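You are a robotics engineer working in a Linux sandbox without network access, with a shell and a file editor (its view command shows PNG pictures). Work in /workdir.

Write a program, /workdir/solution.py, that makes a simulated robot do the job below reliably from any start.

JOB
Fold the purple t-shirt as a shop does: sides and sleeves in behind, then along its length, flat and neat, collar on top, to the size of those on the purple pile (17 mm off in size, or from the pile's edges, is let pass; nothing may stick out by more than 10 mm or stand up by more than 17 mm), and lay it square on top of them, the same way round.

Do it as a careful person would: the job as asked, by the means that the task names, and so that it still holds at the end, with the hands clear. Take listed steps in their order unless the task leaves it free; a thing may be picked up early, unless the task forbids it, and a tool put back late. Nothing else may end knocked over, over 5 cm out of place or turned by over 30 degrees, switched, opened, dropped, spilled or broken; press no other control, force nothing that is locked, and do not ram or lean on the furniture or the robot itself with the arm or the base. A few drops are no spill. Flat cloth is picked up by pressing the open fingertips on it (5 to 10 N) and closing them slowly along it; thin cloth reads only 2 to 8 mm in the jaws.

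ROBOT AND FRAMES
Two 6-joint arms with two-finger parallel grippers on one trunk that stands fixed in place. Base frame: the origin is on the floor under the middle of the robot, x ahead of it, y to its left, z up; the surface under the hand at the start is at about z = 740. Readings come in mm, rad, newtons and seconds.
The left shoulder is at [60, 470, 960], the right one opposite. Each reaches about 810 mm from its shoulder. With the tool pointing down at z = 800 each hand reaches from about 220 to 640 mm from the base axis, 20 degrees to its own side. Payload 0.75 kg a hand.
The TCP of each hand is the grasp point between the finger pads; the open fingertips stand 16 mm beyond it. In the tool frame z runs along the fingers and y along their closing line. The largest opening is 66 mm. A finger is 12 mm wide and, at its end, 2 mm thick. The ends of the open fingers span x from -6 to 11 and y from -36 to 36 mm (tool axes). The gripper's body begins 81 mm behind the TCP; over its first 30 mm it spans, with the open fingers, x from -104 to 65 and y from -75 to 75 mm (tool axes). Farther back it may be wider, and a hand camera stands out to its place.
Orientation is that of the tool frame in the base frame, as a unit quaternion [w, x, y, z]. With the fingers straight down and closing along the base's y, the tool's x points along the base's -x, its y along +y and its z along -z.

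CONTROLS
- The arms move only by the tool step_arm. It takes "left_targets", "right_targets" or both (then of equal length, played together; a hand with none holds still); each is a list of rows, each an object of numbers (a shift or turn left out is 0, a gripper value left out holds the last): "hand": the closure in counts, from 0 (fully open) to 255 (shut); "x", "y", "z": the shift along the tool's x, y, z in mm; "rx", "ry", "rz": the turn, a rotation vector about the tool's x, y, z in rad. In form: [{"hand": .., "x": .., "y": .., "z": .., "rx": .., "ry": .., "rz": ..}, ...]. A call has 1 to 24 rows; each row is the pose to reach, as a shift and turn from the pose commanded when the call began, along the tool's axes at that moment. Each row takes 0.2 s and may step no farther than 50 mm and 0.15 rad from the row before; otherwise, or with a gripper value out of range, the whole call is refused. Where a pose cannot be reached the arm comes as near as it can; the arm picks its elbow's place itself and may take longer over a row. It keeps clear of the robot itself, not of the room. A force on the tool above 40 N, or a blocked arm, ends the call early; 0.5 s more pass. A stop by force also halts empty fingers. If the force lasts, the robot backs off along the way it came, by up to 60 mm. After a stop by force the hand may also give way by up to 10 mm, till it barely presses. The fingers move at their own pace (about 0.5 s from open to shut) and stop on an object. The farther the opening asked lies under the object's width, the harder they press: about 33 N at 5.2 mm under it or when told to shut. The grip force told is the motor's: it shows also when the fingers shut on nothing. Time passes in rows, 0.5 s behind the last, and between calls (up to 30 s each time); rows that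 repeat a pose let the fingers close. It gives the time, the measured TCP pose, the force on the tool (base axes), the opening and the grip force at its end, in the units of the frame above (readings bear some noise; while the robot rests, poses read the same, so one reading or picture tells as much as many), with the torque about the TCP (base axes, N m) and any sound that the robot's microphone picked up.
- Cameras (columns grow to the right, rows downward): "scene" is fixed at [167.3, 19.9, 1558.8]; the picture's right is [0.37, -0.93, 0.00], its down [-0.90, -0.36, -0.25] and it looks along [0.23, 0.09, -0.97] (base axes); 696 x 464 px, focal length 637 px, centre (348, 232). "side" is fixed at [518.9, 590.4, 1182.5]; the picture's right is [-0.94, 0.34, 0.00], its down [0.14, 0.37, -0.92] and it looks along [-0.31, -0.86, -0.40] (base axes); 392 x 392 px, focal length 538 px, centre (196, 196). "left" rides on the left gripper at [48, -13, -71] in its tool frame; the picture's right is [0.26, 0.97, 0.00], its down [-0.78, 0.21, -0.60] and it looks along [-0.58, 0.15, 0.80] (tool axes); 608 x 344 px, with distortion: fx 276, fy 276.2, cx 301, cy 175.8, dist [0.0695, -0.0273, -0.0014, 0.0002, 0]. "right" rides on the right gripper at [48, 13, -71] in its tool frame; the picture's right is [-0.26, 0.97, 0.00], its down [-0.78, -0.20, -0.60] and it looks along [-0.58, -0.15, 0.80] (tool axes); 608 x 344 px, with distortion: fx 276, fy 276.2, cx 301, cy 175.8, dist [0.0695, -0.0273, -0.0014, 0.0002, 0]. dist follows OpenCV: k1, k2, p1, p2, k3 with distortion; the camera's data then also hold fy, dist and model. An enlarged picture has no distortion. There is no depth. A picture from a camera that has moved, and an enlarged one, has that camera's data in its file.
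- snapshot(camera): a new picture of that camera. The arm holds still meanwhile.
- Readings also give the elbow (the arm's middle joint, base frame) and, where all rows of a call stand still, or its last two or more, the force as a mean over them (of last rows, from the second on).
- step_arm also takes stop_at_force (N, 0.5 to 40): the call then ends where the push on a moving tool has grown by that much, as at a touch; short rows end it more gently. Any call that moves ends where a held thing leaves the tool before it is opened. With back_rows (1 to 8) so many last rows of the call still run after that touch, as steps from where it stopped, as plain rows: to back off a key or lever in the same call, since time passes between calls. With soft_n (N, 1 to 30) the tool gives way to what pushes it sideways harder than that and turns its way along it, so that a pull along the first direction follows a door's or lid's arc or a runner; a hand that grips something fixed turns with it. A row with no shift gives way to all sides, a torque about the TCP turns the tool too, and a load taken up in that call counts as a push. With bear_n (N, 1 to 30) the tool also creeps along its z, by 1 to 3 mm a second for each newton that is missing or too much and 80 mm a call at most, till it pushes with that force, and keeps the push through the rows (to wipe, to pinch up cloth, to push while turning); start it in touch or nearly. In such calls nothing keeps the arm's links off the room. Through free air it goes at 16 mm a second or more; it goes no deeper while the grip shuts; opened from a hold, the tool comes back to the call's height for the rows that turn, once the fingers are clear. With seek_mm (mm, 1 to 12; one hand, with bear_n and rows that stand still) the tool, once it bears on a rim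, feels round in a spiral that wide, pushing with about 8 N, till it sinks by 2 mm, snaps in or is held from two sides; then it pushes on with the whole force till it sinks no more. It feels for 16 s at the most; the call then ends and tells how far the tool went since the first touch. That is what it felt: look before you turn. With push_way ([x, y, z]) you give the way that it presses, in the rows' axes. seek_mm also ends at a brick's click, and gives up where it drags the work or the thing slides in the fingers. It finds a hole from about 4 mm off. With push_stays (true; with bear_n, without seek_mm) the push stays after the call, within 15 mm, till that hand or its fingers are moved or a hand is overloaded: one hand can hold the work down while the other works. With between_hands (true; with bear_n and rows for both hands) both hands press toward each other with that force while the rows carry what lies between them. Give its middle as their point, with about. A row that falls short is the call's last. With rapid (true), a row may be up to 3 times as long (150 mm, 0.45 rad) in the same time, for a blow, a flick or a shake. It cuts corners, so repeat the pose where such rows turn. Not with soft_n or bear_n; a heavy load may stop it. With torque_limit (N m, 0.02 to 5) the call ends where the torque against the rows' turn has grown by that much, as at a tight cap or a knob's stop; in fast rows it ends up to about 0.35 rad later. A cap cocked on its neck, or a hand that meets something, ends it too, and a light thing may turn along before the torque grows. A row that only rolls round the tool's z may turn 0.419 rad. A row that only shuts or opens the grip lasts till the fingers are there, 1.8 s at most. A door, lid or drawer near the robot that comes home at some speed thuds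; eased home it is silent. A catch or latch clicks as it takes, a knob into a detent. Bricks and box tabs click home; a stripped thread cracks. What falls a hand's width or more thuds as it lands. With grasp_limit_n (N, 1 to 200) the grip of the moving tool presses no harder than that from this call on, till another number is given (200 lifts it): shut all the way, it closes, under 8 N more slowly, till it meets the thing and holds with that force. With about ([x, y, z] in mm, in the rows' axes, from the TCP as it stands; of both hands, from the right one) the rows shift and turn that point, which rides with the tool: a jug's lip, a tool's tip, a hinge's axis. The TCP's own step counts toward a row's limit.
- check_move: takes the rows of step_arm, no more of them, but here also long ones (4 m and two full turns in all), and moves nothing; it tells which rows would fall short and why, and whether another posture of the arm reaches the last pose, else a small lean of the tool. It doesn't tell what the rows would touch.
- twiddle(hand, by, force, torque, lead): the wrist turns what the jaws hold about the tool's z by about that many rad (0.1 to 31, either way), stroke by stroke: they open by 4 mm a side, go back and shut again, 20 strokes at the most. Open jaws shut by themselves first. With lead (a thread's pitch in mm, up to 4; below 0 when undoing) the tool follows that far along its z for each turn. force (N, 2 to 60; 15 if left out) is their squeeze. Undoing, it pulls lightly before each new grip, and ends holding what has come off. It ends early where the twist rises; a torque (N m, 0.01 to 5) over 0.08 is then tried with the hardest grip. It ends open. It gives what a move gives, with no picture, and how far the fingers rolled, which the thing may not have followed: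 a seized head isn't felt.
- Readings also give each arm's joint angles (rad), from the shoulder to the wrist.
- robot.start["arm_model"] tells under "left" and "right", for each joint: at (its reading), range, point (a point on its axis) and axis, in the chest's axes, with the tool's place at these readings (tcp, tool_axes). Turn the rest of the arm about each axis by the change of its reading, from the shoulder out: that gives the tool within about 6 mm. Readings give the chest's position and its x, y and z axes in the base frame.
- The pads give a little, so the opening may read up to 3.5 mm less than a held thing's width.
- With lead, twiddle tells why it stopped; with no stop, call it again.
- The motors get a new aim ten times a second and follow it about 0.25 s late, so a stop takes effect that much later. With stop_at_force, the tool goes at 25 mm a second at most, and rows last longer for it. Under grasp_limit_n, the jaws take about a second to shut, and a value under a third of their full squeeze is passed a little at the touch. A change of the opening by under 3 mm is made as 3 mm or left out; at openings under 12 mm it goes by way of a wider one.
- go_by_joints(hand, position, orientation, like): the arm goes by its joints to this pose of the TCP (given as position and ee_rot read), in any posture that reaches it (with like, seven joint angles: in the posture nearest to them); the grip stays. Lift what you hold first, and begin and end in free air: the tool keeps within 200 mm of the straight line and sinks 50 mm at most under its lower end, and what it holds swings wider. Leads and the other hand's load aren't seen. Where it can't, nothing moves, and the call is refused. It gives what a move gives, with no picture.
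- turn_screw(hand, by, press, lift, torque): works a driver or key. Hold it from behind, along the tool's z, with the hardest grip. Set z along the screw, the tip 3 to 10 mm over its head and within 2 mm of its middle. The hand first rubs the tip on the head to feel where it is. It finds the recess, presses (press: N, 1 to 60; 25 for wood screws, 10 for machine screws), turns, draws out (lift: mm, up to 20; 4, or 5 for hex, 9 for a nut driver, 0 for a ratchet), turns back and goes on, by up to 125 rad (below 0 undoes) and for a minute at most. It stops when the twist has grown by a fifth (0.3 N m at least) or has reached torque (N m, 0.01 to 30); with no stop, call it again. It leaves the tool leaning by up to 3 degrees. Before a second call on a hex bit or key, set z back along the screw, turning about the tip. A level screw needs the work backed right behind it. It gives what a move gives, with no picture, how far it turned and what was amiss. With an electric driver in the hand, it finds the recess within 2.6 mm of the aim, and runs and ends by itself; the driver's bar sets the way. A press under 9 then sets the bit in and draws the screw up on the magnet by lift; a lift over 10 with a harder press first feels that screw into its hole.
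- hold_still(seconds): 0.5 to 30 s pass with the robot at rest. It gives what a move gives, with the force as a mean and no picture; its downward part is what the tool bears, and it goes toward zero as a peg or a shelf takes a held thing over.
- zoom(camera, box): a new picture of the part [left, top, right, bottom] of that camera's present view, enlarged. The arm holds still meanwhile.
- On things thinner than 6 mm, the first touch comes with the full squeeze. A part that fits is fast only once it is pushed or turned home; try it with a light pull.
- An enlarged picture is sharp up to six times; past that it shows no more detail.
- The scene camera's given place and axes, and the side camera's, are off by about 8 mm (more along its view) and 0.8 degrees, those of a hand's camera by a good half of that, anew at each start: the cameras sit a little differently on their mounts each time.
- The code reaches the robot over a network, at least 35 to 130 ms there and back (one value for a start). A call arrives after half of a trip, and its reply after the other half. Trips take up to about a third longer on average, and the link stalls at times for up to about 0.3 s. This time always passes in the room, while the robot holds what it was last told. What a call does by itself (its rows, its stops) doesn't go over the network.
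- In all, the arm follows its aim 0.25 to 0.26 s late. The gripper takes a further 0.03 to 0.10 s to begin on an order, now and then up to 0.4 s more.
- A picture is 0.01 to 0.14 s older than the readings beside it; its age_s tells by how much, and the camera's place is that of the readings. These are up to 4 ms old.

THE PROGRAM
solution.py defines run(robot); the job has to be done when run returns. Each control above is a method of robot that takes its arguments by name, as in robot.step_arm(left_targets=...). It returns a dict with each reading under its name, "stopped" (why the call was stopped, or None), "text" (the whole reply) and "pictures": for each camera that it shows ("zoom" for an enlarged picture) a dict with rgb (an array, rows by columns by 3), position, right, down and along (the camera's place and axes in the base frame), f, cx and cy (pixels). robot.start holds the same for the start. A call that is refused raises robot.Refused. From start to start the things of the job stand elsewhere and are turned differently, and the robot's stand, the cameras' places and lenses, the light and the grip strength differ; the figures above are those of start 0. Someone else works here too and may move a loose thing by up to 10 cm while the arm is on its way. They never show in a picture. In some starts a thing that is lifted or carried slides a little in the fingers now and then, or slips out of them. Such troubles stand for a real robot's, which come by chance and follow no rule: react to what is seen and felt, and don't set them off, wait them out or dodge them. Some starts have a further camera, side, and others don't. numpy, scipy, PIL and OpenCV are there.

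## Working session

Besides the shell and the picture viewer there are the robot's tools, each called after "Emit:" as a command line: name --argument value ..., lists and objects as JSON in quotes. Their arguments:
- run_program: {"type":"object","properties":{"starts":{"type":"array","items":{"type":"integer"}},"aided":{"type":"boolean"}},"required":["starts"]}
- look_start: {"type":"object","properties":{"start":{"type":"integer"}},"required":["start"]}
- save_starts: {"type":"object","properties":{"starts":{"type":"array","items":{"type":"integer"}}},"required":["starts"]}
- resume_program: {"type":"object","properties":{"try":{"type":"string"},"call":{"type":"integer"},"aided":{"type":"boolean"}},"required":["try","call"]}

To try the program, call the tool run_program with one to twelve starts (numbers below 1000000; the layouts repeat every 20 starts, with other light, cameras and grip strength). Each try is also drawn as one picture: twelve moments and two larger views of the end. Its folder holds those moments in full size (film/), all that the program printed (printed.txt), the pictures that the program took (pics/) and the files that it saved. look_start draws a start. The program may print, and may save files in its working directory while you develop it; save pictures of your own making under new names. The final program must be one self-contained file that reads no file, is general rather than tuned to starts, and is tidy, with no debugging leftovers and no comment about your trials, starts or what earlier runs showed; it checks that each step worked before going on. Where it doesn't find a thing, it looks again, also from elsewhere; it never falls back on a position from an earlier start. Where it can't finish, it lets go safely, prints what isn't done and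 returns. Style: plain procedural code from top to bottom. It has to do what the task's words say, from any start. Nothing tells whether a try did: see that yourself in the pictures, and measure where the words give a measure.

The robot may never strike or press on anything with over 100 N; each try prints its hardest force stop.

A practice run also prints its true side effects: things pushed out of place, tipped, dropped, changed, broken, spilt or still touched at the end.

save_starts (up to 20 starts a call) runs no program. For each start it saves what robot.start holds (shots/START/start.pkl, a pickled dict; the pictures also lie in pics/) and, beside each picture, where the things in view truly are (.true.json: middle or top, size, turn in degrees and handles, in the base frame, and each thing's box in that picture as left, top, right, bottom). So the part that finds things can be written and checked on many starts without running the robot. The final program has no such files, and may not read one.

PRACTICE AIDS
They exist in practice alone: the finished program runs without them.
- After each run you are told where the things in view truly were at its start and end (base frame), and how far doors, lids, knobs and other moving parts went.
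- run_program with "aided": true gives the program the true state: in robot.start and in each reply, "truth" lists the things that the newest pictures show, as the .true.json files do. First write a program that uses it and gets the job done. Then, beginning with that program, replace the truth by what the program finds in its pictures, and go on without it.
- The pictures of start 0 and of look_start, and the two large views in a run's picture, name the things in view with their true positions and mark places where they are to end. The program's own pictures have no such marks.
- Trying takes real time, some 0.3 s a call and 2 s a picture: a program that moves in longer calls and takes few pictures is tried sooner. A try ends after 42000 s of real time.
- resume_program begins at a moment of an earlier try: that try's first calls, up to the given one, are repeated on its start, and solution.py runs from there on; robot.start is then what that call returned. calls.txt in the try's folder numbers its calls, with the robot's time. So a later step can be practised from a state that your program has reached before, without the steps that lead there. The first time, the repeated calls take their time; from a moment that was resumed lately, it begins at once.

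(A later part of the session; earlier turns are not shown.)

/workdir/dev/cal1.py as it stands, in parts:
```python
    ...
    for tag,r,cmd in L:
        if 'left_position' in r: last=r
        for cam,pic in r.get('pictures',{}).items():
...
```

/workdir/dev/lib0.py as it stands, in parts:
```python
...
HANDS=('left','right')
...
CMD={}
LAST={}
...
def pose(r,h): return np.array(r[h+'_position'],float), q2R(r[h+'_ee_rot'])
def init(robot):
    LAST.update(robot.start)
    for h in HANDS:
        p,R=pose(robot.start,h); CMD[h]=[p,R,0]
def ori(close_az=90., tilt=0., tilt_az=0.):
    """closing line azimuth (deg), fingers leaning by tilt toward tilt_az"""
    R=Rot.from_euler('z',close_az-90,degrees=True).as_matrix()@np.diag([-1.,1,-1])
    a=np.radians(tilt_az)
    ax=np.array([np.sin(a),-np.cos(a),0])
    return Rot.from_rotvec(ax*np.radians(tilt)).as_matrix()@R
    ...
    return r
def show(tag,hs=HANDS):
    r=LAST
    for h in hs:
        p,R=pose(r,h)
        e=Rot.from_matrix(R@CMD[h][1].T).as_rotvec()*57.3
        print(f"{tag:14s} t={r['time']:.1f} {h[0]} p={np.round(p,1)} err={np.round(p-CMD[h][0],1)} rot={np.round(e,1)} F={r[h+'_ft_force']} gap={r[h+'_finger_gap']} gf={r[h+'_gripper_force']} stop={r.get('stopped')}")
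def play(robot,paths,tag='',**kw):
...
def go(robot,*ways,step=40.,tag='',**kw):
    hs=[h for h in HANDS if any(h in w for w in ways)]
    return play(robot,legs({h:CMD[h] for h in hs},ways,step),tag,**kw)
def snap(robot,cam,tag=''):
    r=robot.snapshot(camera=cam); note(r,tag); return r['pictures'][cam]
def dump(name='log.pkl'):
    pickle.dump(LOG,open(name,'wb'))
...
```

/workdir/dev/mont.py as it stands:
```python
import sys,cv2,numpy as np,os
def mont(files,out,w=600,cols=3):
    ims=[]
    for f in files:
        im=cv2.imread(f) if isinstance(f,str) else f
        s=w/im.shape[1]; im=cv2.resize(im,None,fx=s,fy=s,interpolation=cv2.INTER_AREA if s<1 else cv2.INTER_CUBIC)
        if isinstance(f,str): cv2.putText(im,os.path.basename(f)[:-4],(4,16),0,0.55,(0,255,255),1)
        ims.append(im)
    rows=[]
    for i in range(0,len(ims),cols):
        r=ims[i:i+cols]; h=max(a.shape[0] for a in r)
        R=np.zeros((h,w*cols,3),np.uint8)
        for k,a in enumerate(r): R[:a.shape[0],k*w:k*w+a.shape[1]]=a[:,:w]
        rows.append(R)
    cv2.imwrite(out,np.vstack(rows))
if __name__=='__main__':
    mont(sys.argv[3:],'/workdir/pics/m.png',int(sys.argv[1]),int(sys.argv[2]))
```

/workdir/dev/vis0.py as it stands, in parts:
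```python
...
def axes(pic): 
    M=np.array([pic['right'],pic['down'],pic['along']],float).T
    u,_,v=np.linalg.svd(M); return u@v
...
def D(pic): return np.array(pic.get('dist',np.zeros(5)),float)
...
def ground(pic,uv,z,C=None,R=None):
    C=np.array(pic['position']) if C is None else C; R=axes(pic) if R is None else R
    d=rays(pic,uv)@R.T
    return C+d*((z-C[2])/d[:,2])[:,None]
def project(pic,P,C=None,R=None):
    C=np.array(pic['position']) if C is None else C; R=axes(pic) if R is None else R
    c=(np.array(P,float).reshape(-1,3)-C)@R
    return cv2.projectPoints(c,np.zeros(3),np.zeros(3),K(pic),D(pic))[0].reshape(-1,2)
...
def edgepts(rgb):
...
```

View /workdir/pics/m.png

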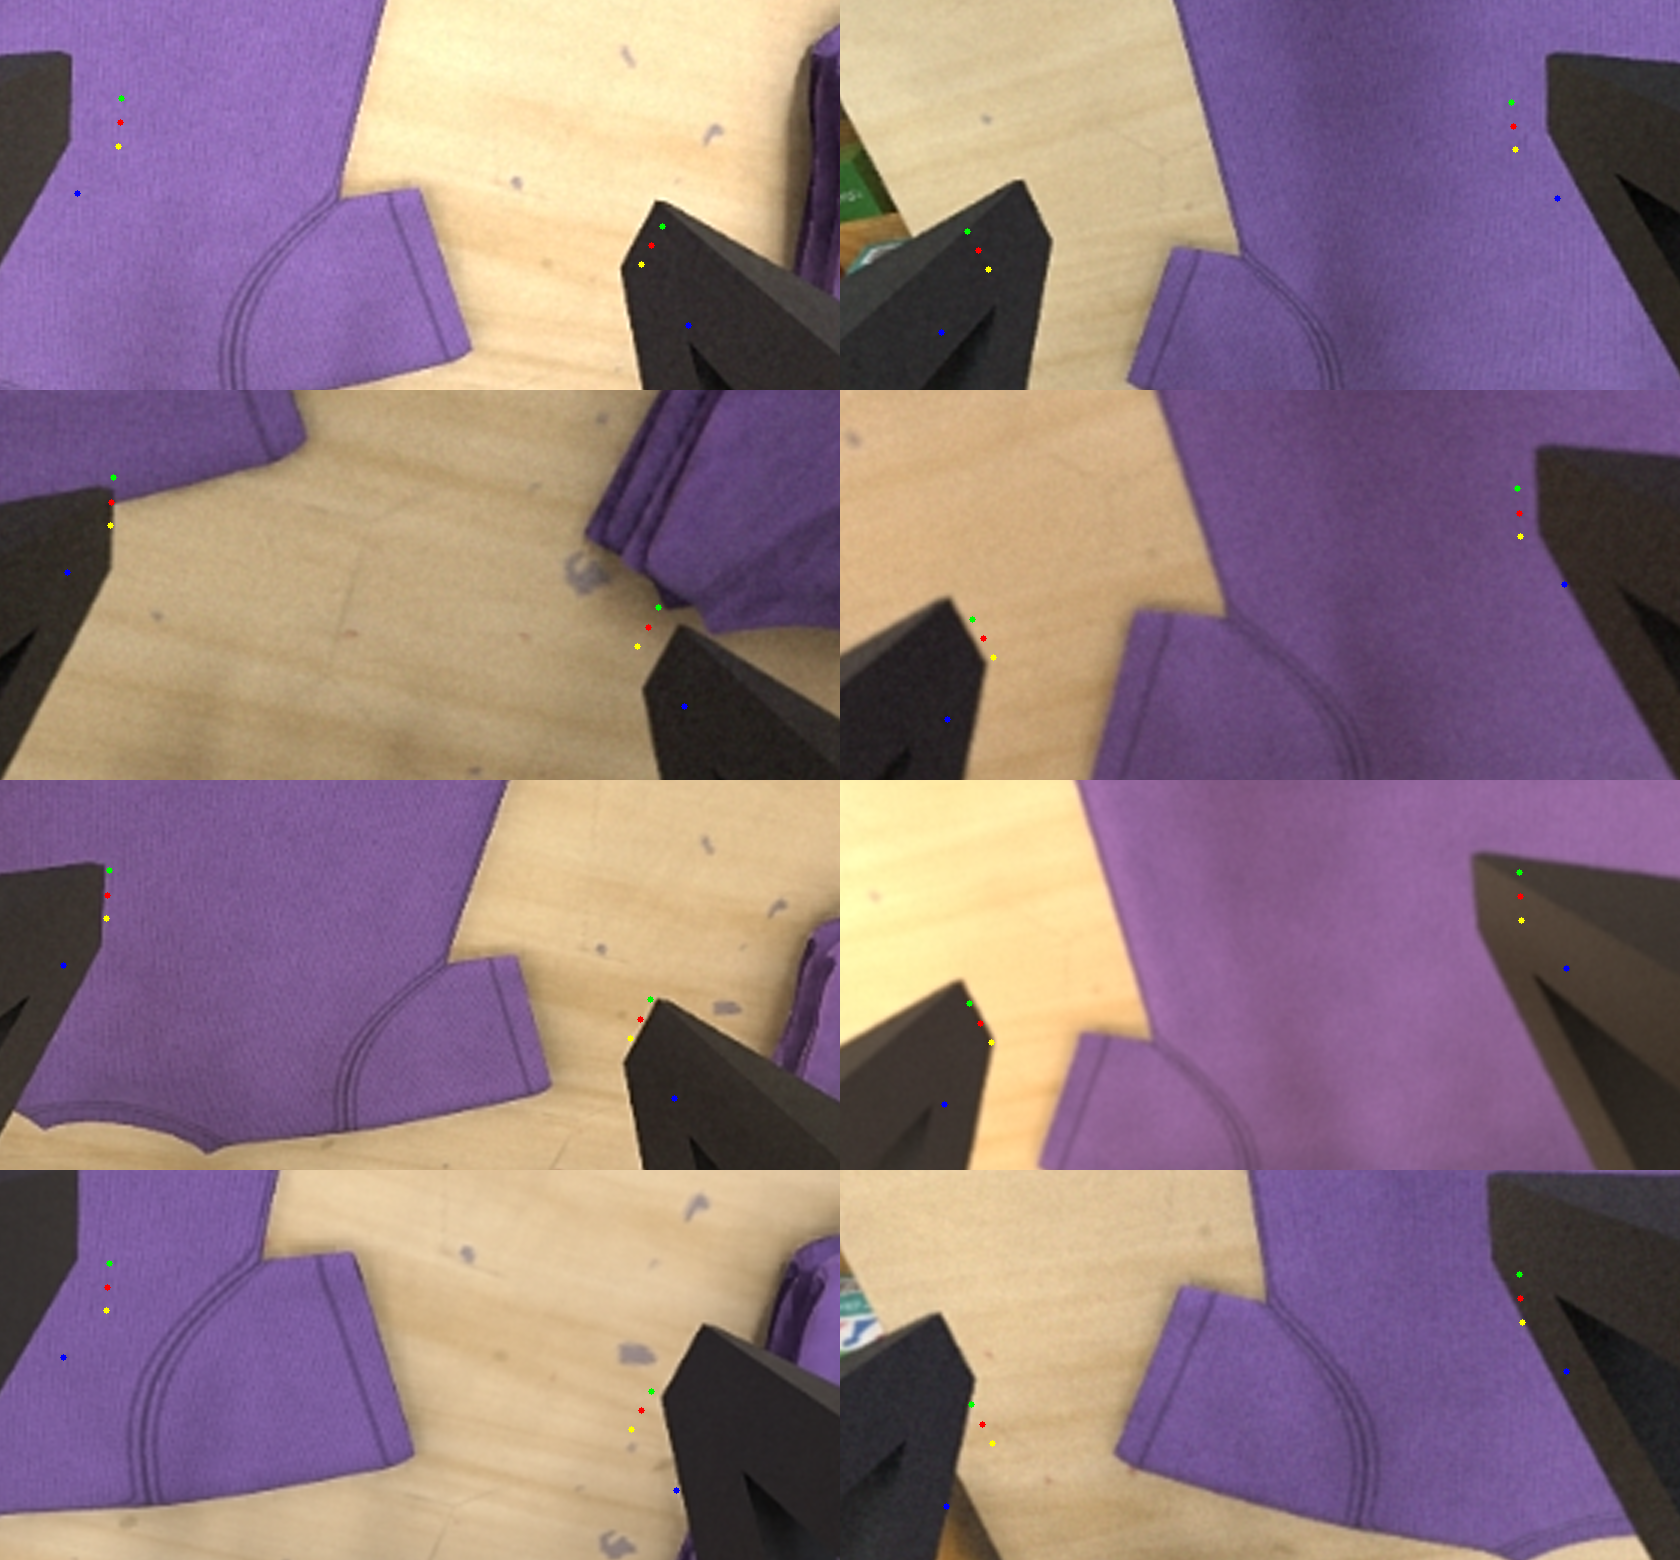

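```bash
cd /workdir/dev; cat > tips.py <<'E'
from vis0 import *
def tip_corners(rgbs,h):
    v=np.max([cv2.GaussianBlur(a,(0,0),0.8).max(2) for a in rgbs],0).astype(np.float32)
    flip=h=='right'
    if flip: v=v[:,::-1]
    out=[]
    for (x0,x1,y0,y1),dirs in (((130,260,50,170),((1,-1),(1,0.27))),((340,470,100,230),((-0.15,-1),(-1,-0.17)))):
        w=cv2.resize(v[y0:y1,x0:x1],None,fx=4,fy=4,interpolation=cv2.INTER_CUBIC)
        dark=np.percentile(w,8); lit=np.percentile(w,75)
        m=(w<dark+0.5*(lit-dark)).astype(np.uint8)
        m=cv2.morphologyEx(m,cv2.MORPH_OPEN,np.ones((5,5)))
        n,lab,st,_=cv2.connectedComponentsWithStats(m)
        yy,xx=np.nonzero(lab==1+np.argmax(st[1:,4]))
        for d in dirs:
            s=(xx*d[0]+yy*d[1])/np.hypot(*d); k=s>s.max()-1.5
            out.append([x0+(xx[k].mean()-1.5)/4,y0+(yy[k].mean()-1.5)/4])
    out=np.array(out)
    if flip: out[:,0]=v.shape[1]-1-out[:,0]
    return out
if __name__=='__main__':
  for h,sg in (('left',1),('right',-1)):
    A=[]
    for s in range(20):
        st=pickle.load(open(f'../shots/{s}/start.pkl','rb'))
        pic=st['pictures'][h]; Rt=Rot.from_quat(np.roll(st[h+'_ee_rot'],-1)).as_matrix()
        uv=tip_corners([pic['rgb']],h)
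        G=ground(pic,uv,16,np.array([48,-13*sg,-71.]),Rt.T@axes(pic))[:,:2]*[1,sg]
        A.append(G.ravel())
    A=np.array(A); print(h,np.round(np.median(A,0),1),np.round(A.std(0),1))
    c=A.reshape(-1,4,2); sc=66/((c[:,2:,1].mean(1)-c[:,:2,1].mean(1)))
    N=(c-c.mean(1,keepdims=True))*sc[:,None,None]
    print(np.round(N.reshape(-1,8),1)[:8]); print(np.round(np.median(N,0).ravel(),2), np.round(np.median(c.mean(1),0),1), np.median(sc))
E
python3 tips.py
```

```text
left [  5.9 -34.1  -4.1 -33.8  15.1  35.3  -3.7  32.2] [2.8 3.  2.7 3.1 9.5 7.6 6.4 4.1]
[[  0.3 -33.1  -9.  -32.9  18.   36.4  -9.2  29.6]
 [ -5.5 -33.1 -17.9 -32.9  17.9  33.5   5.6  32.5]
 [  0.4 -33.1  -8.2 -32.9  16.2  41.   -8.3  25. ]
 [  4.7 -33.1  -5.2 -32.9   5.1  33.1  -4.7  32.9]
 [ -5.6 -33.2 -16.7 -32.8  13.   32.7   9.2  33.3]
 [ -1.  -33.1  -9.9 -32.9  20.7  39.   -9.8  27. ]
 [  4.8 -33.1  -4.6 -32.9   4.8  33.1  -5.   32.9]
 [ -0.3 -33.1  -9.3 -32.9  18.6  36.9  -9.   29.1]]
[  3.14 -33.14  -6.37 -32.86   9.35  33.15  -5.    32.85] [4.5 0.1] 0.9757644549044323
right [  6.9 -32.9  -2.5 -32.5   7.5  33.8  -4.4  32.2] [ 2.6  3.1  2.7  3.1  4.8  4.1 16.4  4. ]
[[  4.4 -33.2  -5.1 -32.8   5.   33.1  -4.4  32.9]
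 [  5.  -33.1  -4.5 -32.9   4.5  33.1  -5.   32.9]
 [  4.8 -33.1  -4.9 -32.9   4.7  33.1  -4.6  32.9]
 [ 12.3 -33.2   2.6 -32.8  12.3  32.9 -27.2  33.1]
 [ 10.5 -33.1   1.7 -32.9  16.7  38.7 -28.9  27.3]
 [  2.8 -33.2  -7.1 -32.8  25.2  34.8 -20.8  31.2]
 [  5.1 -33.2  -4.6 -32.8   4.7  33.1  -5.2  32.9]
 [  5.2 -33.1  -4.5 -32.9   4.5  33.1  -5.1  32.9]]
[  5.04 -33.14  -4.56 -32.86   5.24  33.13  -5.19  32.87] [1.4 0.8] 0.9963543857306079
```

```bash
cd /workdir/dev; python3 - <<'E'
import pickle
k={tuple(pickle.load(open(f'../shots/{s}/start.pkl','rb'))['left_position']):s for s in range(20)}
open('keys.py','w').write('KEYS='+repr(k)+'''
def which(robot):
    p=np.array(robot.start['left_position'])
    return min(KEYS.items(),key=lambda kv:np.linalg.norm(np.array(kv[0])-p))[1]
''')
E
sed -i 's/^def show(tag,hs=HANDS):/OUT=open("out.txt","w")\ndef log(*a): print(*a,file=OUT,flush=True)\ndef show(tag,hs=HANDS):/; s/        print(f"{tag:14s}/        log(f"{tag:14s}/' lib0.py
cat > lib1.py <<'E'
MOUNT={}
def calibrate(pics,h,r):
    sg=1 if h=='left' else -1
    uv=tip_corners([p['rgb'] for p in pics],h)
    Rc=pose(r,h)[1].T@axes(pics[-1])
    P=np.array([[5.8,-33.1*sg,16],[-3.8,-32.9*sg,16],[5.8,33.1*sg,16],[-3.8,32.9*sg,16]])
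    s=least_squares(lambda c:(project(pics[-1],P,c,Rc)-uv).ravel(),[48,-13*sg,-71.],loss='soft_l1')
    MOUNT[h]=(s.x,Rc); log('mount',h,np.round(s.x,1),np.round(np.abs(s.fun).max(),1))
def campose(h):
    p,R=pose(LAST,h); return p+R@MOUNT[h][0],R@MOUNT[h][1]
def tippos(h):
    p,R=pose(LAST,h); return p+16*R[:,2]
def counts(w): return 255*(1-w/66.)
HALF=np.array([(200,166.5),(470,166.5),(456,202),(546,252),(578,200),(606,150),(634,85),(650.5,51),(642,38),(636,0)],float)
YC=19.7
POLY=np.vstack([HALF,(HALF[::-1]*[1,-1])[1:]])+[0,YC]
def sd(P,V):
    A=V; B=np.roll(V,-1,0); e=B-A
    t=np.clip(((P[:,None]-A)*e).sum(-1)/(e*e).sum(-1),0,1)
    d=P[:,None]-(A+t[...,None]*e); dd=np.linalg.norm(d,axis=-1); k=dd.argmin(1); i=np.arange(len(P))
    s=np.sign(e[k,0]*d[i,k,1]-e[k,1]*d[i,k,0]); return dd[i,k]*s
def local_offset(robot,h,E,poly=POLY):
    pic=snap(robot,h,'hover'); c,ok=edgepts(pic['rgb'])
    G=ground(pic,c[ok],742,*campose(h))[:,:2]
    G=G[np.linalg.norm(G-E,axis=1)<60]
    if len(G)<10: log('no edge'); return np.zeros(2)
    G=G[::max(1,len(G)//60)]
    s=least_squares(lambda t:np.r_[sd(G-t,poly),t/2],[0,0],loss='soft_l1')
    log('offset',h,np.round(s.x,1),len(G),np.round(np.median(np.abs(s.fun)),1)); return s.x
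def T(p,R,g=None): return (np.array(p,float)-16*R[:,2],R,g)
def settle(robot,targets,n=2,tol=1.5):
    for i in range(n):
        e={h:np.array(t,float)-tippos(h) for h,t in targets.items()}
        if max(np.linalg.norm(v[:2]) for v in e.values())<tol and max(abs(v[2]) for v in e.values())<3: break
        go(robot,{h:(CMD[h][0]+e[h],) for h in e},tag='settle')
def survey0(robot):
    init(robot); pics={h:[robot.start['pictures'][h]] for h in HANDS}
    go(robot,{'left':([300,330,1000],ori()),'right':([300,-300,1000],ori())})
    snap(robot,'scene','clear')
    for h in HANDS: pics[h].append(snap(robot,h,'view'))
    go(robot,{'left':([520,330,880],ori()),'right':([440,-190,830],ori())})
    for h in HANDS: pics[h].append(snap(robot,h,'view'))
    go(robot,{'left':([300,230,830],ori()),'right':([300,-200,830],ori())})
    for h in HANDS: pics[h].append(snap(robot,h,'view')); calibrate(pics[h],h,LAST)
def shots(robot,tag,cams=('scene','side')):
    for c in cams: snap(robot,c,tag)
    t=[t for t in LAST.get('truth',[]) if t['name']=='purple t-shirt']
    if t: log(tag,{k:t[0][k] for k in ('own_corners','neck','top_z') if k in t[0]})
def unit(az): return np.array([np.cos(np.radians(az)),np.sin(np.radians(az))])
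def pinch(robot,specs,rows=3,poly=POLY):
    """specs {h:dict(E,az,d,w,R)}: E edge point, az outward closing direction"""
    for h,s in specs.items():
        s['c']=np.array(s['E'],float)+unit(s['az'])*(s['w']/2-s['d'])
    go(robot,{h:T([*s['c'],810],s['R'],counts(s['w'])) for h,s in specs.items()},{h:T([*s['c'],756],s['R']) for h,s in specs.items()})
    for h,s in specs.items():
        s['off']=local_offset(robot,h,np.array(s['E'],float),poly); s['c']=s['c']+s['off']
    settle(robot,{h:[*s['c'],752] for h,s in specs.items()}); show('hover',specs)
    for h in specs: snap(robot,h,'hover2')
    go(robot,{**{h:(CMD[h][0]-[0,0,tippos(h)[2]-740+s.get('press',8)],) for h,s in specs.items()},'n':2}); show('press',specs)
    for h in specs: snap(robot,h,'press')
    go(robot,{**{h:(CMD[h][0]-np.r_[unit(s['az'])*s.get('keep',1)*(s['w']/2-2),0],None,255) for h,s in specs.items()},'n':rows},{'n':1}); show('closed',specs)
    for h,s in specs.items():
        snap(robot,h,'closed'); s['p0']=s['c']-unit(s['az'])*s.get('keep',1)*(s['w']/2-2)
def arc(robot,specs,n=10,tag='arc'):
    for part in ((1,n//2),(n//2+1,n)):
        ways=[]
        for k in range(part[0],part[1]+1):
            w={}
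            for h,s in specs.items():
                a=np.pi*k/n; u=(1-np.cos(a))/2; p=s['p0']+(s['p1']-s['p0'])*u
                d=np.linalg.norm(s['p1']-s['p0'])/2
                R=s['R']@Rot.from_rotvec(Rot.from_matrix(s['R'].T@s['R1']).as_rotvec()*k/n).as_matrix()
                z=742+s.get('h',0.75)*d*np.sin(a)+(s.get('z1',750)-742)*k/n+(8 if k<=n*0.6 else 0)
                w[h]=T([*p,z],R)
            ways.append(w)
        go(robot,*ways,step=25,tag=tag); show(tag,specs); shots(robot,tag,('scene','side',*specs))
def release(robot,specs):
    w1={};w2={}
    for h,s in specs.items():
        d=s['p1']-s['p0']; d=d/np.linalg.norm(d)
        w1[h]=(CMD[h][0]+np.r_[d*6,5],None,counts(30)); w2[h]=(CMD[h][0]+np.r_[d*s.get('out',20),60],None)
    go(robot,{**w1,'n':3},{**w2,'n':4}); show('released',specs); shots(robot,'released',('scene','side',*specs))
E
cat > e3.py <<'E'
def run(robot):
    v=which(robot); survey0(robot)
    yf=YC+90
    def side(x,d=20,endtilt=30):
        R=ori(90,20 if x<280 else 0,180)
        return dict(E=[x,186.2],az=90,d=d,w=d+10,R=R,R1=Rot.from_euler('x',endtilt,degrees=True).as_matrix()@R)
    def cuff(f=0.5,d=20):
        E=np.array([456,202+YC])*(1-f)+np.array([546,252+YC])*f
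        return dict(E=E,az=119,d=d,w=d+10,R=ori(119),R1=ori(75,36,-15))
    along=lambda: dict(E=[270,186.2],az=90,d=10+16,w=32,keep=0,R=ori(0,30,90),R1=ori(0,55,90))
    seq={0:[{'left':side(235)},{'left':cuff()}],1:[{'left':cuff()}],3:[{'left':side(425,20,10)}],4:[{'left':side(340)}],
         5:[{'left':cuff(0.12)}],6:[{'left':cuff(),'right':along()}],
         7:[{'left':cuff(),'right':dict(E=[245,186.2],az=90,d=26,w=32,keep=0,R=ori(205,45,115),R1=ori(205,55,115))}],
         9:[{'left':side(235,14,0)}],10:[{'left':side(235,28)}],15:[{'left':cuff(0.85,28)}],
         16:[{'left':dict(E=[578,219.7],az=31,d=20,w=30,R=ori(31),R1=ori(-10,33,-45)),'right':along()}],17:[{'left':side(235)}]}[v]
    for specs in seq:
        if 'right' not in specs: go(robot,{'right':([260,-300,950],ori())})
        pinch(robot,specs,rows=1 if v==17 else 3)
        for h,s in specs.items(): s['p1']=np.array([s['p0'][0],2*(yf+s['off'][1])-s['p0'][1]])
        arc(robot,specs); release(robot,specs)
    go(robot,{'left':([300,330,950],ori()),'right':([260,-300,950],ori())}); shots(robot,'end')
    dump()
E
cat > build.sh <<'E'
#!/bin/bash
cd /workdir/dev
(cat lib0.py keys.py vis0.py; sed -n '2,/^if __name__/p' tips.py | head -n -1; cat "$@") > ../solution.py; python3 -m py_compile ../solution.py; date
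E
chmod +x build.sh; ./build.sh lib1.py e3.py
```

```text
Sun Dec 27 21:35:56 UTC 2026
```

Emit:
run_program --starts '[0,1,3,4,5,6,7,9,10,15,16,17]' --aided true

```text
start 0: the program ran to its end; ended at 38 s after 57 calls; force stops 0; side effects: none; picture: runs/005_start0/film.png
truly, at the start (base frame, mm): purple t-shirt middle [431.0, 20.0, 742.0], its own corners (two of the hem, then the upper outer ends) [[200.0, -147.0, 742.0], [200.0, 186.0, 742.0], [546.0, 272.0, 743.0], [546.0, -232.0, 743.0]], the middle of its top edge [634.0, 20.0, 742.0], 100% lying open; folded purple t-shirt middle [380.0, 494.0, 771.0], turned -59.0 degrees; folded purple t-shirt middle [392.0, 489.0, 750.0], turned -62.0 degrees
truly, at the end (base frame, mm): purple t-shirt middle [422.0, 9.0, 744.0], its own corners (two of the hem, then the upper outer ends) [[196.0, -141.0, 742.0], [216.0, 49.0, 763.0], [472.0, 232.0, 742.0], [544.0, -228.0, 742.0]], the middle of its top edge [625.0, 27.0, 742.0], 88% lying open; folded purple t-shirt middle [380.0, 494.0, 771.0], turned -59.0 degrees; folded purple t-shirt middle [392.0, 489.0, 750.0], turned -62.0 degrees; confetti tube middle [570.0, -474.0, 845.0], turned -95.0 degrees

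start 1: the program ran to its end; ended at 25 s after 35 calls; force stops 0; side effects: none; picture: runs/005_start1/film.png
truly, at the start (base frame, mm): purple t-shirt middle [431.0, 20.0, 742.0], its own corners (two of the hem, then the upper outer ends) [[200.0, -147.0, 742.0], [200.0, 186.0, 742.0], [546.0, 272.0, 743.0], [546.0, -232.0, 743.0]], the middle of its top edge [634.0, 20.0, 742.0], 100% lying open; folded purple t-shirt middle [449.0, 488.0, 771.0], turned -88.0 degrees; folded purple t-shirt middle [460.0, 482.0, 750.0], turned -90.0 degrees
truly, at the end (base frame, mm): purple t-shirt middle [433.0, -4.0, 745.0], its own corners (two of the hem, then the upper outer ends) [[203.0, -145.0, 742.0], [247.0, 176.0, 743.0], [511.0, 19.0, 761.0], [550.0, -224.0, 742.0]], the middle of its top edge [632.0, 30.0, 742.0], 81% lying open; folded purple t-shirt middle [449.0, 488.0, 771.0], turned -88.0 degrees; folded purple t-shirt middle [460.0, 482.0, 750.0], turned -90.0 degrees; confetti tube middle [570.0, -474.0, 845.0], turned -95.0 degrees; confetti tube middle [575.0, -557.0, 845.0], turned -88.0 degrees

start 3: the program ran to its end; ended at 22 s after 35 calls; force stops 0; side effects: none; picture: runs/005_start3/film.png
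truly, at the start (base frame, mm): purple t-shirt middle [431.0, 20.0, 742.0], its own corners (two of the hem, then the upper outer ends) [[200.0, -147.0, 742.0], [200.0, 186.0, 742.0], [546.0, 272.0, 743.0], [546.0, -232.0, 743.0]], the middle of its top edge [634.0, 20.0, 742.0], 100% lying open; folded purple t-shirt middle [357.0, 418.0, 771.0], turned -108.0 degrees; confetti tube middle [570.0, -474.0, 845.0], turned -95.0 degrees; folded purple t-shirt middle [363.0, 409.0, 750.0], turned -111.0 degrees
truly, at the end (base frame, mm): purple t-shirt middle [432.0, 25.0, 742.0], its own corners (two of the hem, then the upper outer ends) [[203.0, -140.0, 742.0], [204.0, 193.0, 742.0], [548.0, 275.0, 741.0], [543.0, -229.0, 742.0]], the middle of its top edge [633.0, 23.0, 742.0], 100% lying open; folded purple t-shirt middle [357.0, 418.0, 771.0], turned -108.0 degrees; folded purple t-shirt middle [363.0, 409.0, 750.0], turned -111.0 degrees; confetti tube middle [570.0, -474.0, 845.0], turned -95.0 degrees; confetti tube middle [575.0, -557.0, 845.0], turned -88.0 degrees

start 4: the program ran to its end; ended at 23 s after 35 calls; force stops 0; side effects: none; picture: runs/005_start4/film.png
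truly, at the start (base frame, mm): purple t-shirt middle [431.0, 20.0, 742.0], its own corners (two of the hem, then the upper outer ends) [[200.0, -147.0, 742.0], [200.0, 186.0, 742.0], [546.0, 272.0, 743.0], [546.0, -232.0, 743.0]], the middle of its top edge [634.0, 20.0, 742.0], 100% lying open; confetti tube middle [570.0, -474.0, 845.0], turned -95.0 degrees; folded purple t-shirt middle [319.0, 380.0, 771.0], turned -68.0 degrees; folded purple t-shirt middle [332.0, 377.0, 750.0], turned -70.0 degrees; bubble tub middle [568.0, -467.0, 1172.0], turned -89.0 degrees; confetti tube middle [575.0, -557.0, 845.0], turned -88.0 degrees
truly, at the end (base frame, mm): purple t-shirt middle [419.0, 20.0, 745.0], its own corners (two of the hem, then the upper outer ends) [[194.0, -130.0, 742.0], [237.0, 167.0, 742.0], [469.0, 233.0, 742.0], [534.0, -221.0, 742.0]], the middle of its top edge [625.0, 30.0, 742.0], 90% lying open; folded purple t-shirt middle [319.0, 380.0, 771.0], turned -68.0 degrees; folded purple t-shirt middle [332.0, 377.0, 750.0], turned -70.0 degrees; confetti tube middle [570.0, -474.0, 845.0], turned -95.0 degrees; bubble tub middle [568.0, -467.0, 1172.0], turned -89.0 degrees; confetti tube middle [575.0, -557.0, 845.0], turned -88.0 degrees

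start 5: the program ran to its end; ended at 25 s after 35 calls; force stops 0; side effects: none; picture: runs/005_start5/film.png
truly, at the start (base frame, mm): purple t-shirt middle [431.0, 20.0, 742.0], its own corners (two of the hem, then the upper outer ends) [[200.0, -147.0, 742.0], [200.0, 186.0, 742.0], [546.0, 272.0, 743.0], [546.0, -232.0, 743.0]], the middle of its top edge [634.0, 20.0, 742.0], 100% lying open; folded purple t-shirt middle [416.0, 475.0, 771.0], turned -118.0 degrees; folded purple t-shirt middle [420.0, 468.0, 750.0], turned -121.0 degrees
truly, at the end (base frame, mm): purple t-shirt middle [429.0, -5.0, 745.0], its own corners (two of the hem, then the upper outer ends) [[199.0, -146.0, 742.0], [205.0, 105.0, 747.0], [464.0, 100.0, 768.0], [546.0, -232.0, 742.0]], the middle of its top edge [633.0, 21.0, 742.0], 80% lying open; folded purple t-shirt middle [416.0, 475.0, 771.0], turned -118.0 degrees; folded purple t-shirt middle [420.0, 468.0, 750.0], turned -121.0 degrees; confetti tube middle [570.0, -474.0, 845.0], turned -95.0 degrees; bubble tub middle [568.0, -467.0, 1172.0], turned -89.0 degrees; confetti tube middle [575.0, -557.0, 845.0], turned -88.0 degrees

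start 6: the program ran to its end; ended at 28 s after 41 calls; force stops 0; side effects: none; picture: runs/005_start6/film.png
truly, at the start (base frame, mm): purple t-shirt middle [431.0, 20.0, 742.0], its own corners (two of the hem, then the upper outer ends) [[200.0, -147.0, 742.0], [200.0, 186.0, 742.0], [546.0, 272.0, 743.0], [546.0, -232.0, 743.0]], the middle of its top edge [634.0, 20.0, 742.0], 100% lying open; folded purple t-shirt middle [321.0, 401.0, 771.0], turned -94.0 degrees; folded purple t-shirt middle [331.0, 388.0, 750.0], turned -97.0 degrees; confetti tube middle [570.0, -474.0, 845.0], turned -95.0 degrees
truly, at the end (base frame, mm): purple t-shirt middle [426.0, -9.0, 745.0], its own corners (two of the hem, then the upper outer ends) [[197.0, -147.0, 742.0], [259.0, 90.0, 771.0], [543.0, -27.0, 757.0], [545.0, -220.0, 742.0]], the middle of its top edge [624.0, 35.0, 742.0], 76% lying open; folded purple t-shirt middle [321.0, 401.0, 771.0], turned -94.0 degrees; folded purple t-shirt middle [331.0, 388.0, 750.0], turned -97.0 degrees; confetti tube middle [575.0, -557.0, 845.0], turned -88.0 degrees

start 7: the program ran to its end; ended at 26 s after 41 calls; force stops 0; side effects: none; picture: runs/005_start7/film.png
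truly, at the start (base frame, mm): purple t-shirt middle [431.0, 20.0, 742.0], its own corners (two of the hem, then the upper outer ends) [[200.0, -147.0, 742.0], [200.0, 186.0, 742.0], [546.0, 272.0, 743.0], [546.0, -232.0, 743.0]], the middle of its top edge [634.0, 20.0, 742.0], 100% lying open; confetti tube middle [570.0, -474.0, 845.0], turned -95.0 degrees; folded purple t-shirt middle [378.0, 486.0, 771.0], turned -71.0 degrees
truly, at the end (base frame, mm): purple t-shirt middle [423.0, 0.0, 744.0], its own corners (two of the hem, then the upper outer ends) [[184.0, -115.0, 742.0], [267.0, 175.0, 743.0], [532.0, -51.0, 761.0], [528.0, -217.0, 742.0]], the middle of its top edge [622.0, 32.0, 742.0], 77% lying open; folded purple t-shirt middle [378.0, 486.0, 771.0], turned -71.0 degrees; folded purple t-shirt middle [391.0, 485.0, 750.0], turned -73.0 degrees; confetti tube middle [570.0, -474.0, 845.0], turned -95.0 degrees; confetti tube middle [575.0, -557.0, 845.0], turned -88.0 degrees

start 9: the program ran to its end; ended at 24 s after 34 calls; force stops 0; side effects: none; picture: runs/005_start9/film.png
truly, at the start (base frame, mm): purple t-shirt middle [431.0, 20.0, 742.0], its own corners (two of the hem, then the upper outer ends) [[200.0, -147.0, 742.0], [200.0, 186.0, 742.0], [546.0, 272.0, 743.0], [546.0, -232.0, 743.0]], the middle of its top edge [634.0, 20.0, 742.0], 100% lying open; folded purple t-shirt middle [361.0, 522.0, 771.0], turned -75.0 degrees; folded purple t-shirt middle [374.0, 524.0, 750.0], turned -77.0 degrees; confetti tube middle [570.0, -474.0, 845.0], turned -95.0 degrees
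truly, at the end (base frame, mm): purple t-shirt middle [423.0, 10.0, 744.0], its own corners (two of the hem, then the upper outer ends) [[199.0, -147.0, 742.0], [207.0, 37.0, 762.0], [494.0, 256.0, 741.0], [548.0, -229.0, 742.0]], the middle of its top edge [627.0, 27.0, 742.0], 92% lying open; folded purple t-shirt middle [361.0, 522.0, 771.0], turned -75.0 degrees; folded purple t-shirt middle [374.0, 524.0, 750.0], turned -77.0 degrees; confetti tube middle [570.0, -474.0, 845.0], turned -95.0 degrees; confetti tube middle [575.0, -557.0, 845.0], turned -88.0 degrees

start 10: the program ran to its end; ended at 23 s after 35 calls; force stops 0; side effects: none; picture: runs/005_start10/film.png
truly, at the start (base frame, mm): purple t-shirt middle [431.0, 20.0, 742.0], its own corners (two of the hem, then the upper outer ends) [[200.0, -147.0, 742.0], [200.0, 186.0, 742.0], [546.0, 272.0, 743.0], [546.0, -232.0, 743.0]], the middle of its top edge [634.0, 20.0, 742.0], 100% lying open; folded purple t-shirt middle [385.0, 513.0, 771.0], turned -82.0 degrees; folded purple t-shirt middle [399.0, 512.0, 750.0], turned -85.0 degrees; bubble tub middle [568.0, -467.0, 1172.0], turned -89.0 degrees
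truly, at the end (base frame, mm): purple t-shirt middle [424.0, 12.0, 744.0], its own corners (two of the hem, then the upper outer ends) [[196.0, -142.0, 742.0], [211.0, 45.0, 764.0], [502.0, 256.0, 742.0], [543.0, -229.0, 742.0]], the middle of its top edge [628.0, 24.0, 742.0], 91% lying open; folded purple t-shirt middle [385.0, 513.0, 771.0], turned -82.0 degrees; folded purple t-shirt middle [399.0, 512.0, 750.0], turned -85.0 degrees; confetti tube middle [570.0, -474.0, 845.0], turned -95.0 degrees; bubble tub middle [568.0, -467.0, 1172.0], turned -89.0 degrees; confetti tube middle [575.0, -557.0, 845.0], turned -88.0 degrees

start 15: the program ran to its end; ended at 26 s after 35 calls; force stops 0; side effects: none; picture: runs/005_start15/film.png
truly, at the start (base frame, mm): purple t-shirt middle [431.0, 20.0, 742.0], its own corners (two of the hem, then the upper outer ends) [[200.0, -147.0, 742.0], [200.0, 186.0, 742.0], [546.0, 272.0, 743.0], [546.0, -232.0, 743.0]], the middle of its top edge [634.0, 20.0, 742.0], 100% lying open; folded purple t-shirt middle [385.0, 490.0, 771.0], turned -80.0 degrees; folded purple t-shirt middle [398.0, 490.0, 750.0], turned -83.0 degrees
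truly, at the end (base frame, mm): purple t-shirt middle [434.0, -6.0, 744.0], its own corners (two of the hem, then the upper outer ends) [[203.0, -144.0, 742.0], [249.0, 168.0, 743.0], [545.0, -30.0, 758.0], [549.0, -227.0, 742.0]], the middle of its top edge [634.0, 27.0, 742.0], 81% lying open; folded purple t-shirt middle [385.0, 490.0, 771.0], turned -80.0 degrees; folded purple t-shirt middle [398.0, 490.0, 750.0], turned -83.0 degrees; confetti tube middle [570.0, -474.0, 845.0], turned -95.0 degrees; bubble tub middle [568.0, -467.0, 1172.0], turned -89.0 degrees; confetti tube middle [575.0, -557.0, 845.0], turned -88.0 degrees

start 16: the program ran to its end; ended at 28 s after 41 calls; force stops 0; side effects: none; picture: runs/005_start16/film.png
truly, at the start (base frame, mm): purple t-shirt middle [431.0, 20.0, 742.0], its own corners (two of the hem, then the upper outer ends) [[200.0, -147.0, 742.0], [200.0, 186.0, 742.0], [546.0, 272.0, 743.0], [546.0, -232.0, 743.0]], the middle of its top edge [634.0, 20.0, 742.0], 100% lying open; folded purple t-shirt middle [376.0, 406.0, 771.0], turned -72.0 degrees; folded purple t-shirt middle [389.0, 406.0, 750.0], turned -75.0 degrees
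truly, at the end (base frame, mm): purple t-shirt middle [432.0, -11.0, 746.0], its own corners (two of the hem, then the upper outer ends) [[202.0, -142.0, 742.0], [270.0, 83.0, 767.0], [574.0, 65.0, 753.0], [548.0, -219.0, 741.0]], the middle of its top edge [628.0, 34.0, 742.0], 70% lying open; folded purple t-shirt middle [376.0, 406.0, 771.0], turned -72.0 degrees; folded purple t-shirt middle [389.0, 406.0, 750.0], turned -75.0 degrees; confetti tube middle [570.0, -474.0, 845.0], turned -95.0 degrees

start 17: the program ran to its end; ended at 25 s after 35 calls; force stops 0; side effects: none; picture: runs/005_start17/film.png
truly, at the start (base frame, mm): purple t-shirt middle [431.0, 20.0, 742.0], its own corners (two of the hem, then the upper outer ends) [[200.0, -147.0, 742.0], [200.0, 186.0, 742.0], [546.0, 272.0, 743.0], [546.0, -232.0, 743.0]], the middle of its top edge [634.0, 20.0, 742.0], 100% lying open; confetti tube middle [570.0, -474.0, 845.0], turned -95.0 degrees; bubble tub middle [568.0, -467.0, 1172.0], turned -89.0 degrees; folded purple t-shirt middle [306.0, 505.0, 771.0], turned -95.0 degrees; confetti tube middle [575.0, -557.0, 845.0], turned -88.0 degrees; folded purple t-shirt middle [316.0, 492.0, 750.0], turned -97.0 degrees
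truly, at the end (base frame, mm): purple t-shirt middle [424.0, 13.0, 744.0], its own corners (two of the hem, then the upper outer ends) [[194.0, -137.0, 742.0], [210.0, 55.0, 759.0], [497.0, 248.0, 742.0], [539.0, -229.0, 742.0]], the middle of its top edge [629.0, 23.0, 742.0], 92% lying open; folded purple t-shirt middle [306.0, 505.0, 771.0], turned -95.0 degrees; folded purple t-shirt middle [316.0, 492.0, 750.0], turned -97.0 degrees; confetti tube middle [570.0, -474.0, 845.0], turned -95.0 degrees; bubble tub middle [568.0, -467.0, 1172.0], turned -89.0 degrees; confetti tube middle [575.0, -557.0, 845.0], turned -88.0 degrees
```

```bash
cd /workdir/runs; ls -l --time-style=full-iso 005*/printed.txt | cut -c30-; cut -c1-200 005_start0/out.txt
```

```text
26-12-27 21:36:21.157695408 +0000 005_start0/printed.txt
26-12-27 21:36:43.216439614 +0000 005_start1/printed.txt
26-12-27 21:36:45.421392272 +0000 005_start10/printed.txt
26-12-27 21:36:18.659374557 +0000 005_start15/printed.txt
26-12-27 21:36:21.330385728 +0000 005_start16/printed.txt
26-12-27 21:36:19.129940868 +0000 005_start17/printed.txt
26-12-27 21:36:17.654486287 +0000 005_start3/printed.txt
26-12-27 21:36:44.409470362 +0000 005_start4/printed.txt
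26-12-27 21:36:18.588492031 +0000 005_start5/printed.txt
26-12-27 21:36:42.347247915 +0000 005_start6/printed.txt
26-12-27 21:36:41.351594555 +0000 005_start7/printed.txt
26-12-27 21:36:39.897112101 +0000 005_start9/printed.txt
mount left [ 45.6  -9.1 -67.5] 0.5
mount right [ 50.1   7.3 -78.6] 1.2
offset left [ 1.6 -5.2] 66 0.1
hover          t=11.2 l p=[243.3 175.5 766.2] err=[1.7 0.3 2.2] rot=[-0.3 -0.2  0.1] F=[-5.4, 6.5, 3.1] gap=30.3 gf=0.2 stop=None
press          t=12.2 l p=[243.4 173.5 753.7] err=[ 1.8 -1.7  8.8] rot=[-0.8  0.1 -0.4] F=[-5.2, 8.7, 18.5] gap=29.9 gf=0.1 stop=None
closed         t=13.6 l p=[246.2 160.4 753.8] err=[ 4.6 -1.8  8.9] rot=[-0.8 -0.2  0.4] F=[-5.0, 10.0, 17.2] gap=2.4 gf=12.8 stop=None
arc            t=15.5 l p=[242.2 101.4 814.7] err=[0.1 0.8 2.3] rot=[-0.4 -0.2 -0.1] F=[-5.8, 10.1, 2.1] gap=2.0 gf=11.7 stop=None
arc {'own_corners': [[196.0, -141.0, 742.0], [219.0, 131.0, 807.0], [518.0, 263.0, 742.0], [542.0, -229.0, 742.0]], 'neck': [629.0, 24.0, 742.0], 'top_z': 813.0}
arc            t=17.3 l p=[242.6  37.9 764.5] err=[ 0.5 -0.6  1.5] rot=[-0.2  0.1  0.1] F=[-9.0, 18.7, 3.2] gap=2.0 gf=12.1 stop=None
arc {'own_corners': [[196.0, -141.0, 742.0], [215.0, 62.0, 765.0], [497.0, 247.0, 742.0], [542.0, -229.0, 742.0]], 'neck': [629.0, 24.0, 742.0], 'top_z': 767.0}
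released       t=19.5 l p=[245.5  18.2 823.5] err=[ 3.4 -0.3  0.5] rot=[-0.2 -0.2  0.1] F=[-9.2, 18.4, 2.3] gap=29.9 gf=0.0 stop=None
released {'own_corners': [[196.0, -141.0, 742.0], [214.0, 56.0, 764.0], [497.0, 248.0, 742.0], [542.0, -229.0, 742.0]], 'neck': [629.0, 24.0, 742.0], 'top_z': 768.0}
offset left [-44.1 -21.9] 70 2.5
hover          t=25.1 l p=[455.3 222.7 762.3] err=[ -5.8   2.4 -12.3] rot=[ 0.4  1.6 -0. ] F=[1.7, -1.7, -7.5] gap=29.9 gf=0.0 stop=None
press          t=26.2 l p=[459.8 219.1 763.5] err=[-1.3 -1.2  3.2] rot=[-0.4  0.2 -0. ] F=[-6.0, 3.1, 4.7] gap=29.9 gf=0.0 stop=None
closed         t=27.7 l p=[466.7 208.6 762.5] err=[-0.7 -0.4  2.2] rot=[-0.4  0.2  0.1] F=[-10.9, 7.6, 2.9] gap=0.0 gf=25.5 stop=None
arc            t=30.4 l p=[459.   89.  860.7] err=[-1.7  0.8  0.6] rot=[-0.2  0.5  0.1] F=[-8.7, 10.9, 1.0] gap=0.0 gf=26.0 stop=None
arc {'own_corners': [[196.0, -141.0, 742.0], [216.0, 49.0, 763.0], [472.0, 232.0, 742.0], [544.0, -228.0, 742.0]], 'neck': [625.0, 27.0, 742.0], 'top_z': 767.0}
arc            t=33.2 l p=[459.2 -32.4 768.7] err=[ 2.6 -1.4  5.8] rot=[ 0.1 -0.1  0.3] F=[0.2, -2.1, 4.8] gap=0.0 gf=25.9 stop=None
arc {'own_corners': [[196.0, -141.0, 742.0], [216.0, 49.0, 763.0], [472.0, 232.0, 742.0], [544.0, -228.0, 742.0]], 'neck': [625.0, 27.0, 742.0], 'top_z': 767.0}
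released       t=35.3 l p=[456.2 -46.1 802.2] err=[ -0.4   4.9 -20.7] rot=[1.6 1.  0. ] F=[2.2, -3.0, -7.7] gap=29.6 gf=0.0 stop=None
released {'own_corners': [[196.0, -141.0, 742.0], [216.0, 49.0, 763.0], [472.0, 232.0, 742.0], [544.0, -228.0, 742.0]], 'neck': [625.0, 27.0, 742.0], 'top_z': 767.0}
end {'own_corners': [[196.0, -141.0, 742.0], [216.0, 49.0, 763.0], [472.0, 232.0, 742.0], [544.0, -228.0, 742.0]], 'neck': [625.0, 27.0, 742.0], 'top_z': 767.0}
```

```bash
cd /workdir/dev; cat > look.py <<'E'
from vis0 import *
from mont import mont
import sys,glob,os
def top(pic,x0=170,x1=690,y0=-280,y1=320,s=0.75,z=745,C=None,R=None):
    xs=np.arange(x1,x0,-1/s); ys=np.arange(y1,y0,-1/s)
    Y,X=np.meshgrid(ys,xs); P=np.c_[X.ravel(),Y.ravel(),np.full(X.size,z)]
    C=np.array(pic['position']) if C is None else C; R=axes(pic) if R is None else R
    c=(P-C)@R; n=c[:,:2]/np.maximum(c[:,2:],1); r2=(n*n).sum(1,keepdims=True); d=D(pic)
    n=n*(1+d[0]*np.minimum(r2,2)+d[1]*np.minimum(r2,2)**2)
    uv=(n*pic['f']+[pic['cx'],pic['cy']]).reshape(*X.shape,2).astype(np.float32)
    return np.ascontiguousarray(cv2.remap(pic['rgb'],uv[...,0],uv[...,1],cv2.INTER_CUBIC)[:,:,::-1])
def load(run,s): return pickle.load(open(glob.glob(f'/workdir/runs/{run:03d}_*{s}/log.pkl' if isinstance(s,str) else f'/workdir/runs/{run:03d}_start{s}/log.pkl')[0],'rb'))
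def pics(L,tag,cam): return [r['pictures'][cam] for t,r,c in L if t==tag and cam in r.get('pictures',{})]
def lab(im,t):
    im=np.ascontiguousarray(im); cv2.putText(im,str(t),(4,18),0,0.6,(0,255,255),2); return im
def bgr(p): return np.ascontiguousarray(p['rgb'][:,:,::-1])
def bright(im): return np.clip(im*(215/np.percentile(im.max(2),90)),0,255).astype(np.uint8)
E
python3 - <<'E'
from look import *
mont([lab(bright(top(pics(load(5,s),'end','scene')[-1],s=0.65)),s) for s in (0,1,3,4,5,6,7,9,10,15,16,17)],'../pics/m.png',390,4)
E
grep -H "^closed" ../runs/005*/out.txt | awk '{print $1,$3,$(NF-2),$(NF-1)}' | sed 's/..\/runs\/005_//' | tr '\n' ';'; grep -h mount ../runs/005*/out.txt | awk '{print $NF}' | tr '\n' ' '; ls -l --time-style=full-iso ../runs/005*/log.pkl | awk '{print $7,$9}' | cut -c1-8,30-
```

```text
start0/out.txt:closed l gap=2.4 gf=12.8;start0/out.txt:closed l gap=0.0 gf=25.5;start1/out.txt:closed l gap=2.9 gf=6.7;start10/out.txt:closed l gap=4.2 gf=11.0;start15/out.txt:closed l gap=7.0 gf=2.6;start16/out.txt:closed l gap=2.6 gf=8.5;start16/out.txt:closed r gap=3.8 gf=10.2;start17/out.txt:closed l gap=2.0 gf=32.4;start3/out.txt:closed l gap=0.0 gf=0.0;start4/out.txt:closed l gap=3.7 gf=5.6;start5/out.txt:closed l gap=2.3 gf=5.6;start6/out.txt:closed l gap=3.0 gf=9.5;start6/out.txt:closed r gap=5.1 gf=4.7;start7/out.txt:closed l gap=2.6 gf=33.7;start7/out.txt:closed r gap=1.3 gf=0.4;start9/out.txt:closed l gap=2.2 gf=10.1;0.5 1.2 0.5 5.0 0.6 0.6 0.9 48.1 1.2 0.9 0.7 1.5 0.9 0.4 0.2 0.4 0.3 0.5 0.6 0.4 0.7 0.8 0.4 0.2 21:48:515_start0/log.pkl
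21:47:405_start1/log.pkl
21:47:365_start10/log.pkl
21:48:075_start15/log.pkl
21:48:475_start16/log.pkl
21:45:185_start17/log.pkl
21:41:535_start3/log.pkl
21:48:025_start4/log.pkl
21:48:535_start5/log.pkl
21:49:135_start6/log.pkl
21:49:095_start7/log.pkl
21:46:215_start9/log.pkl
```

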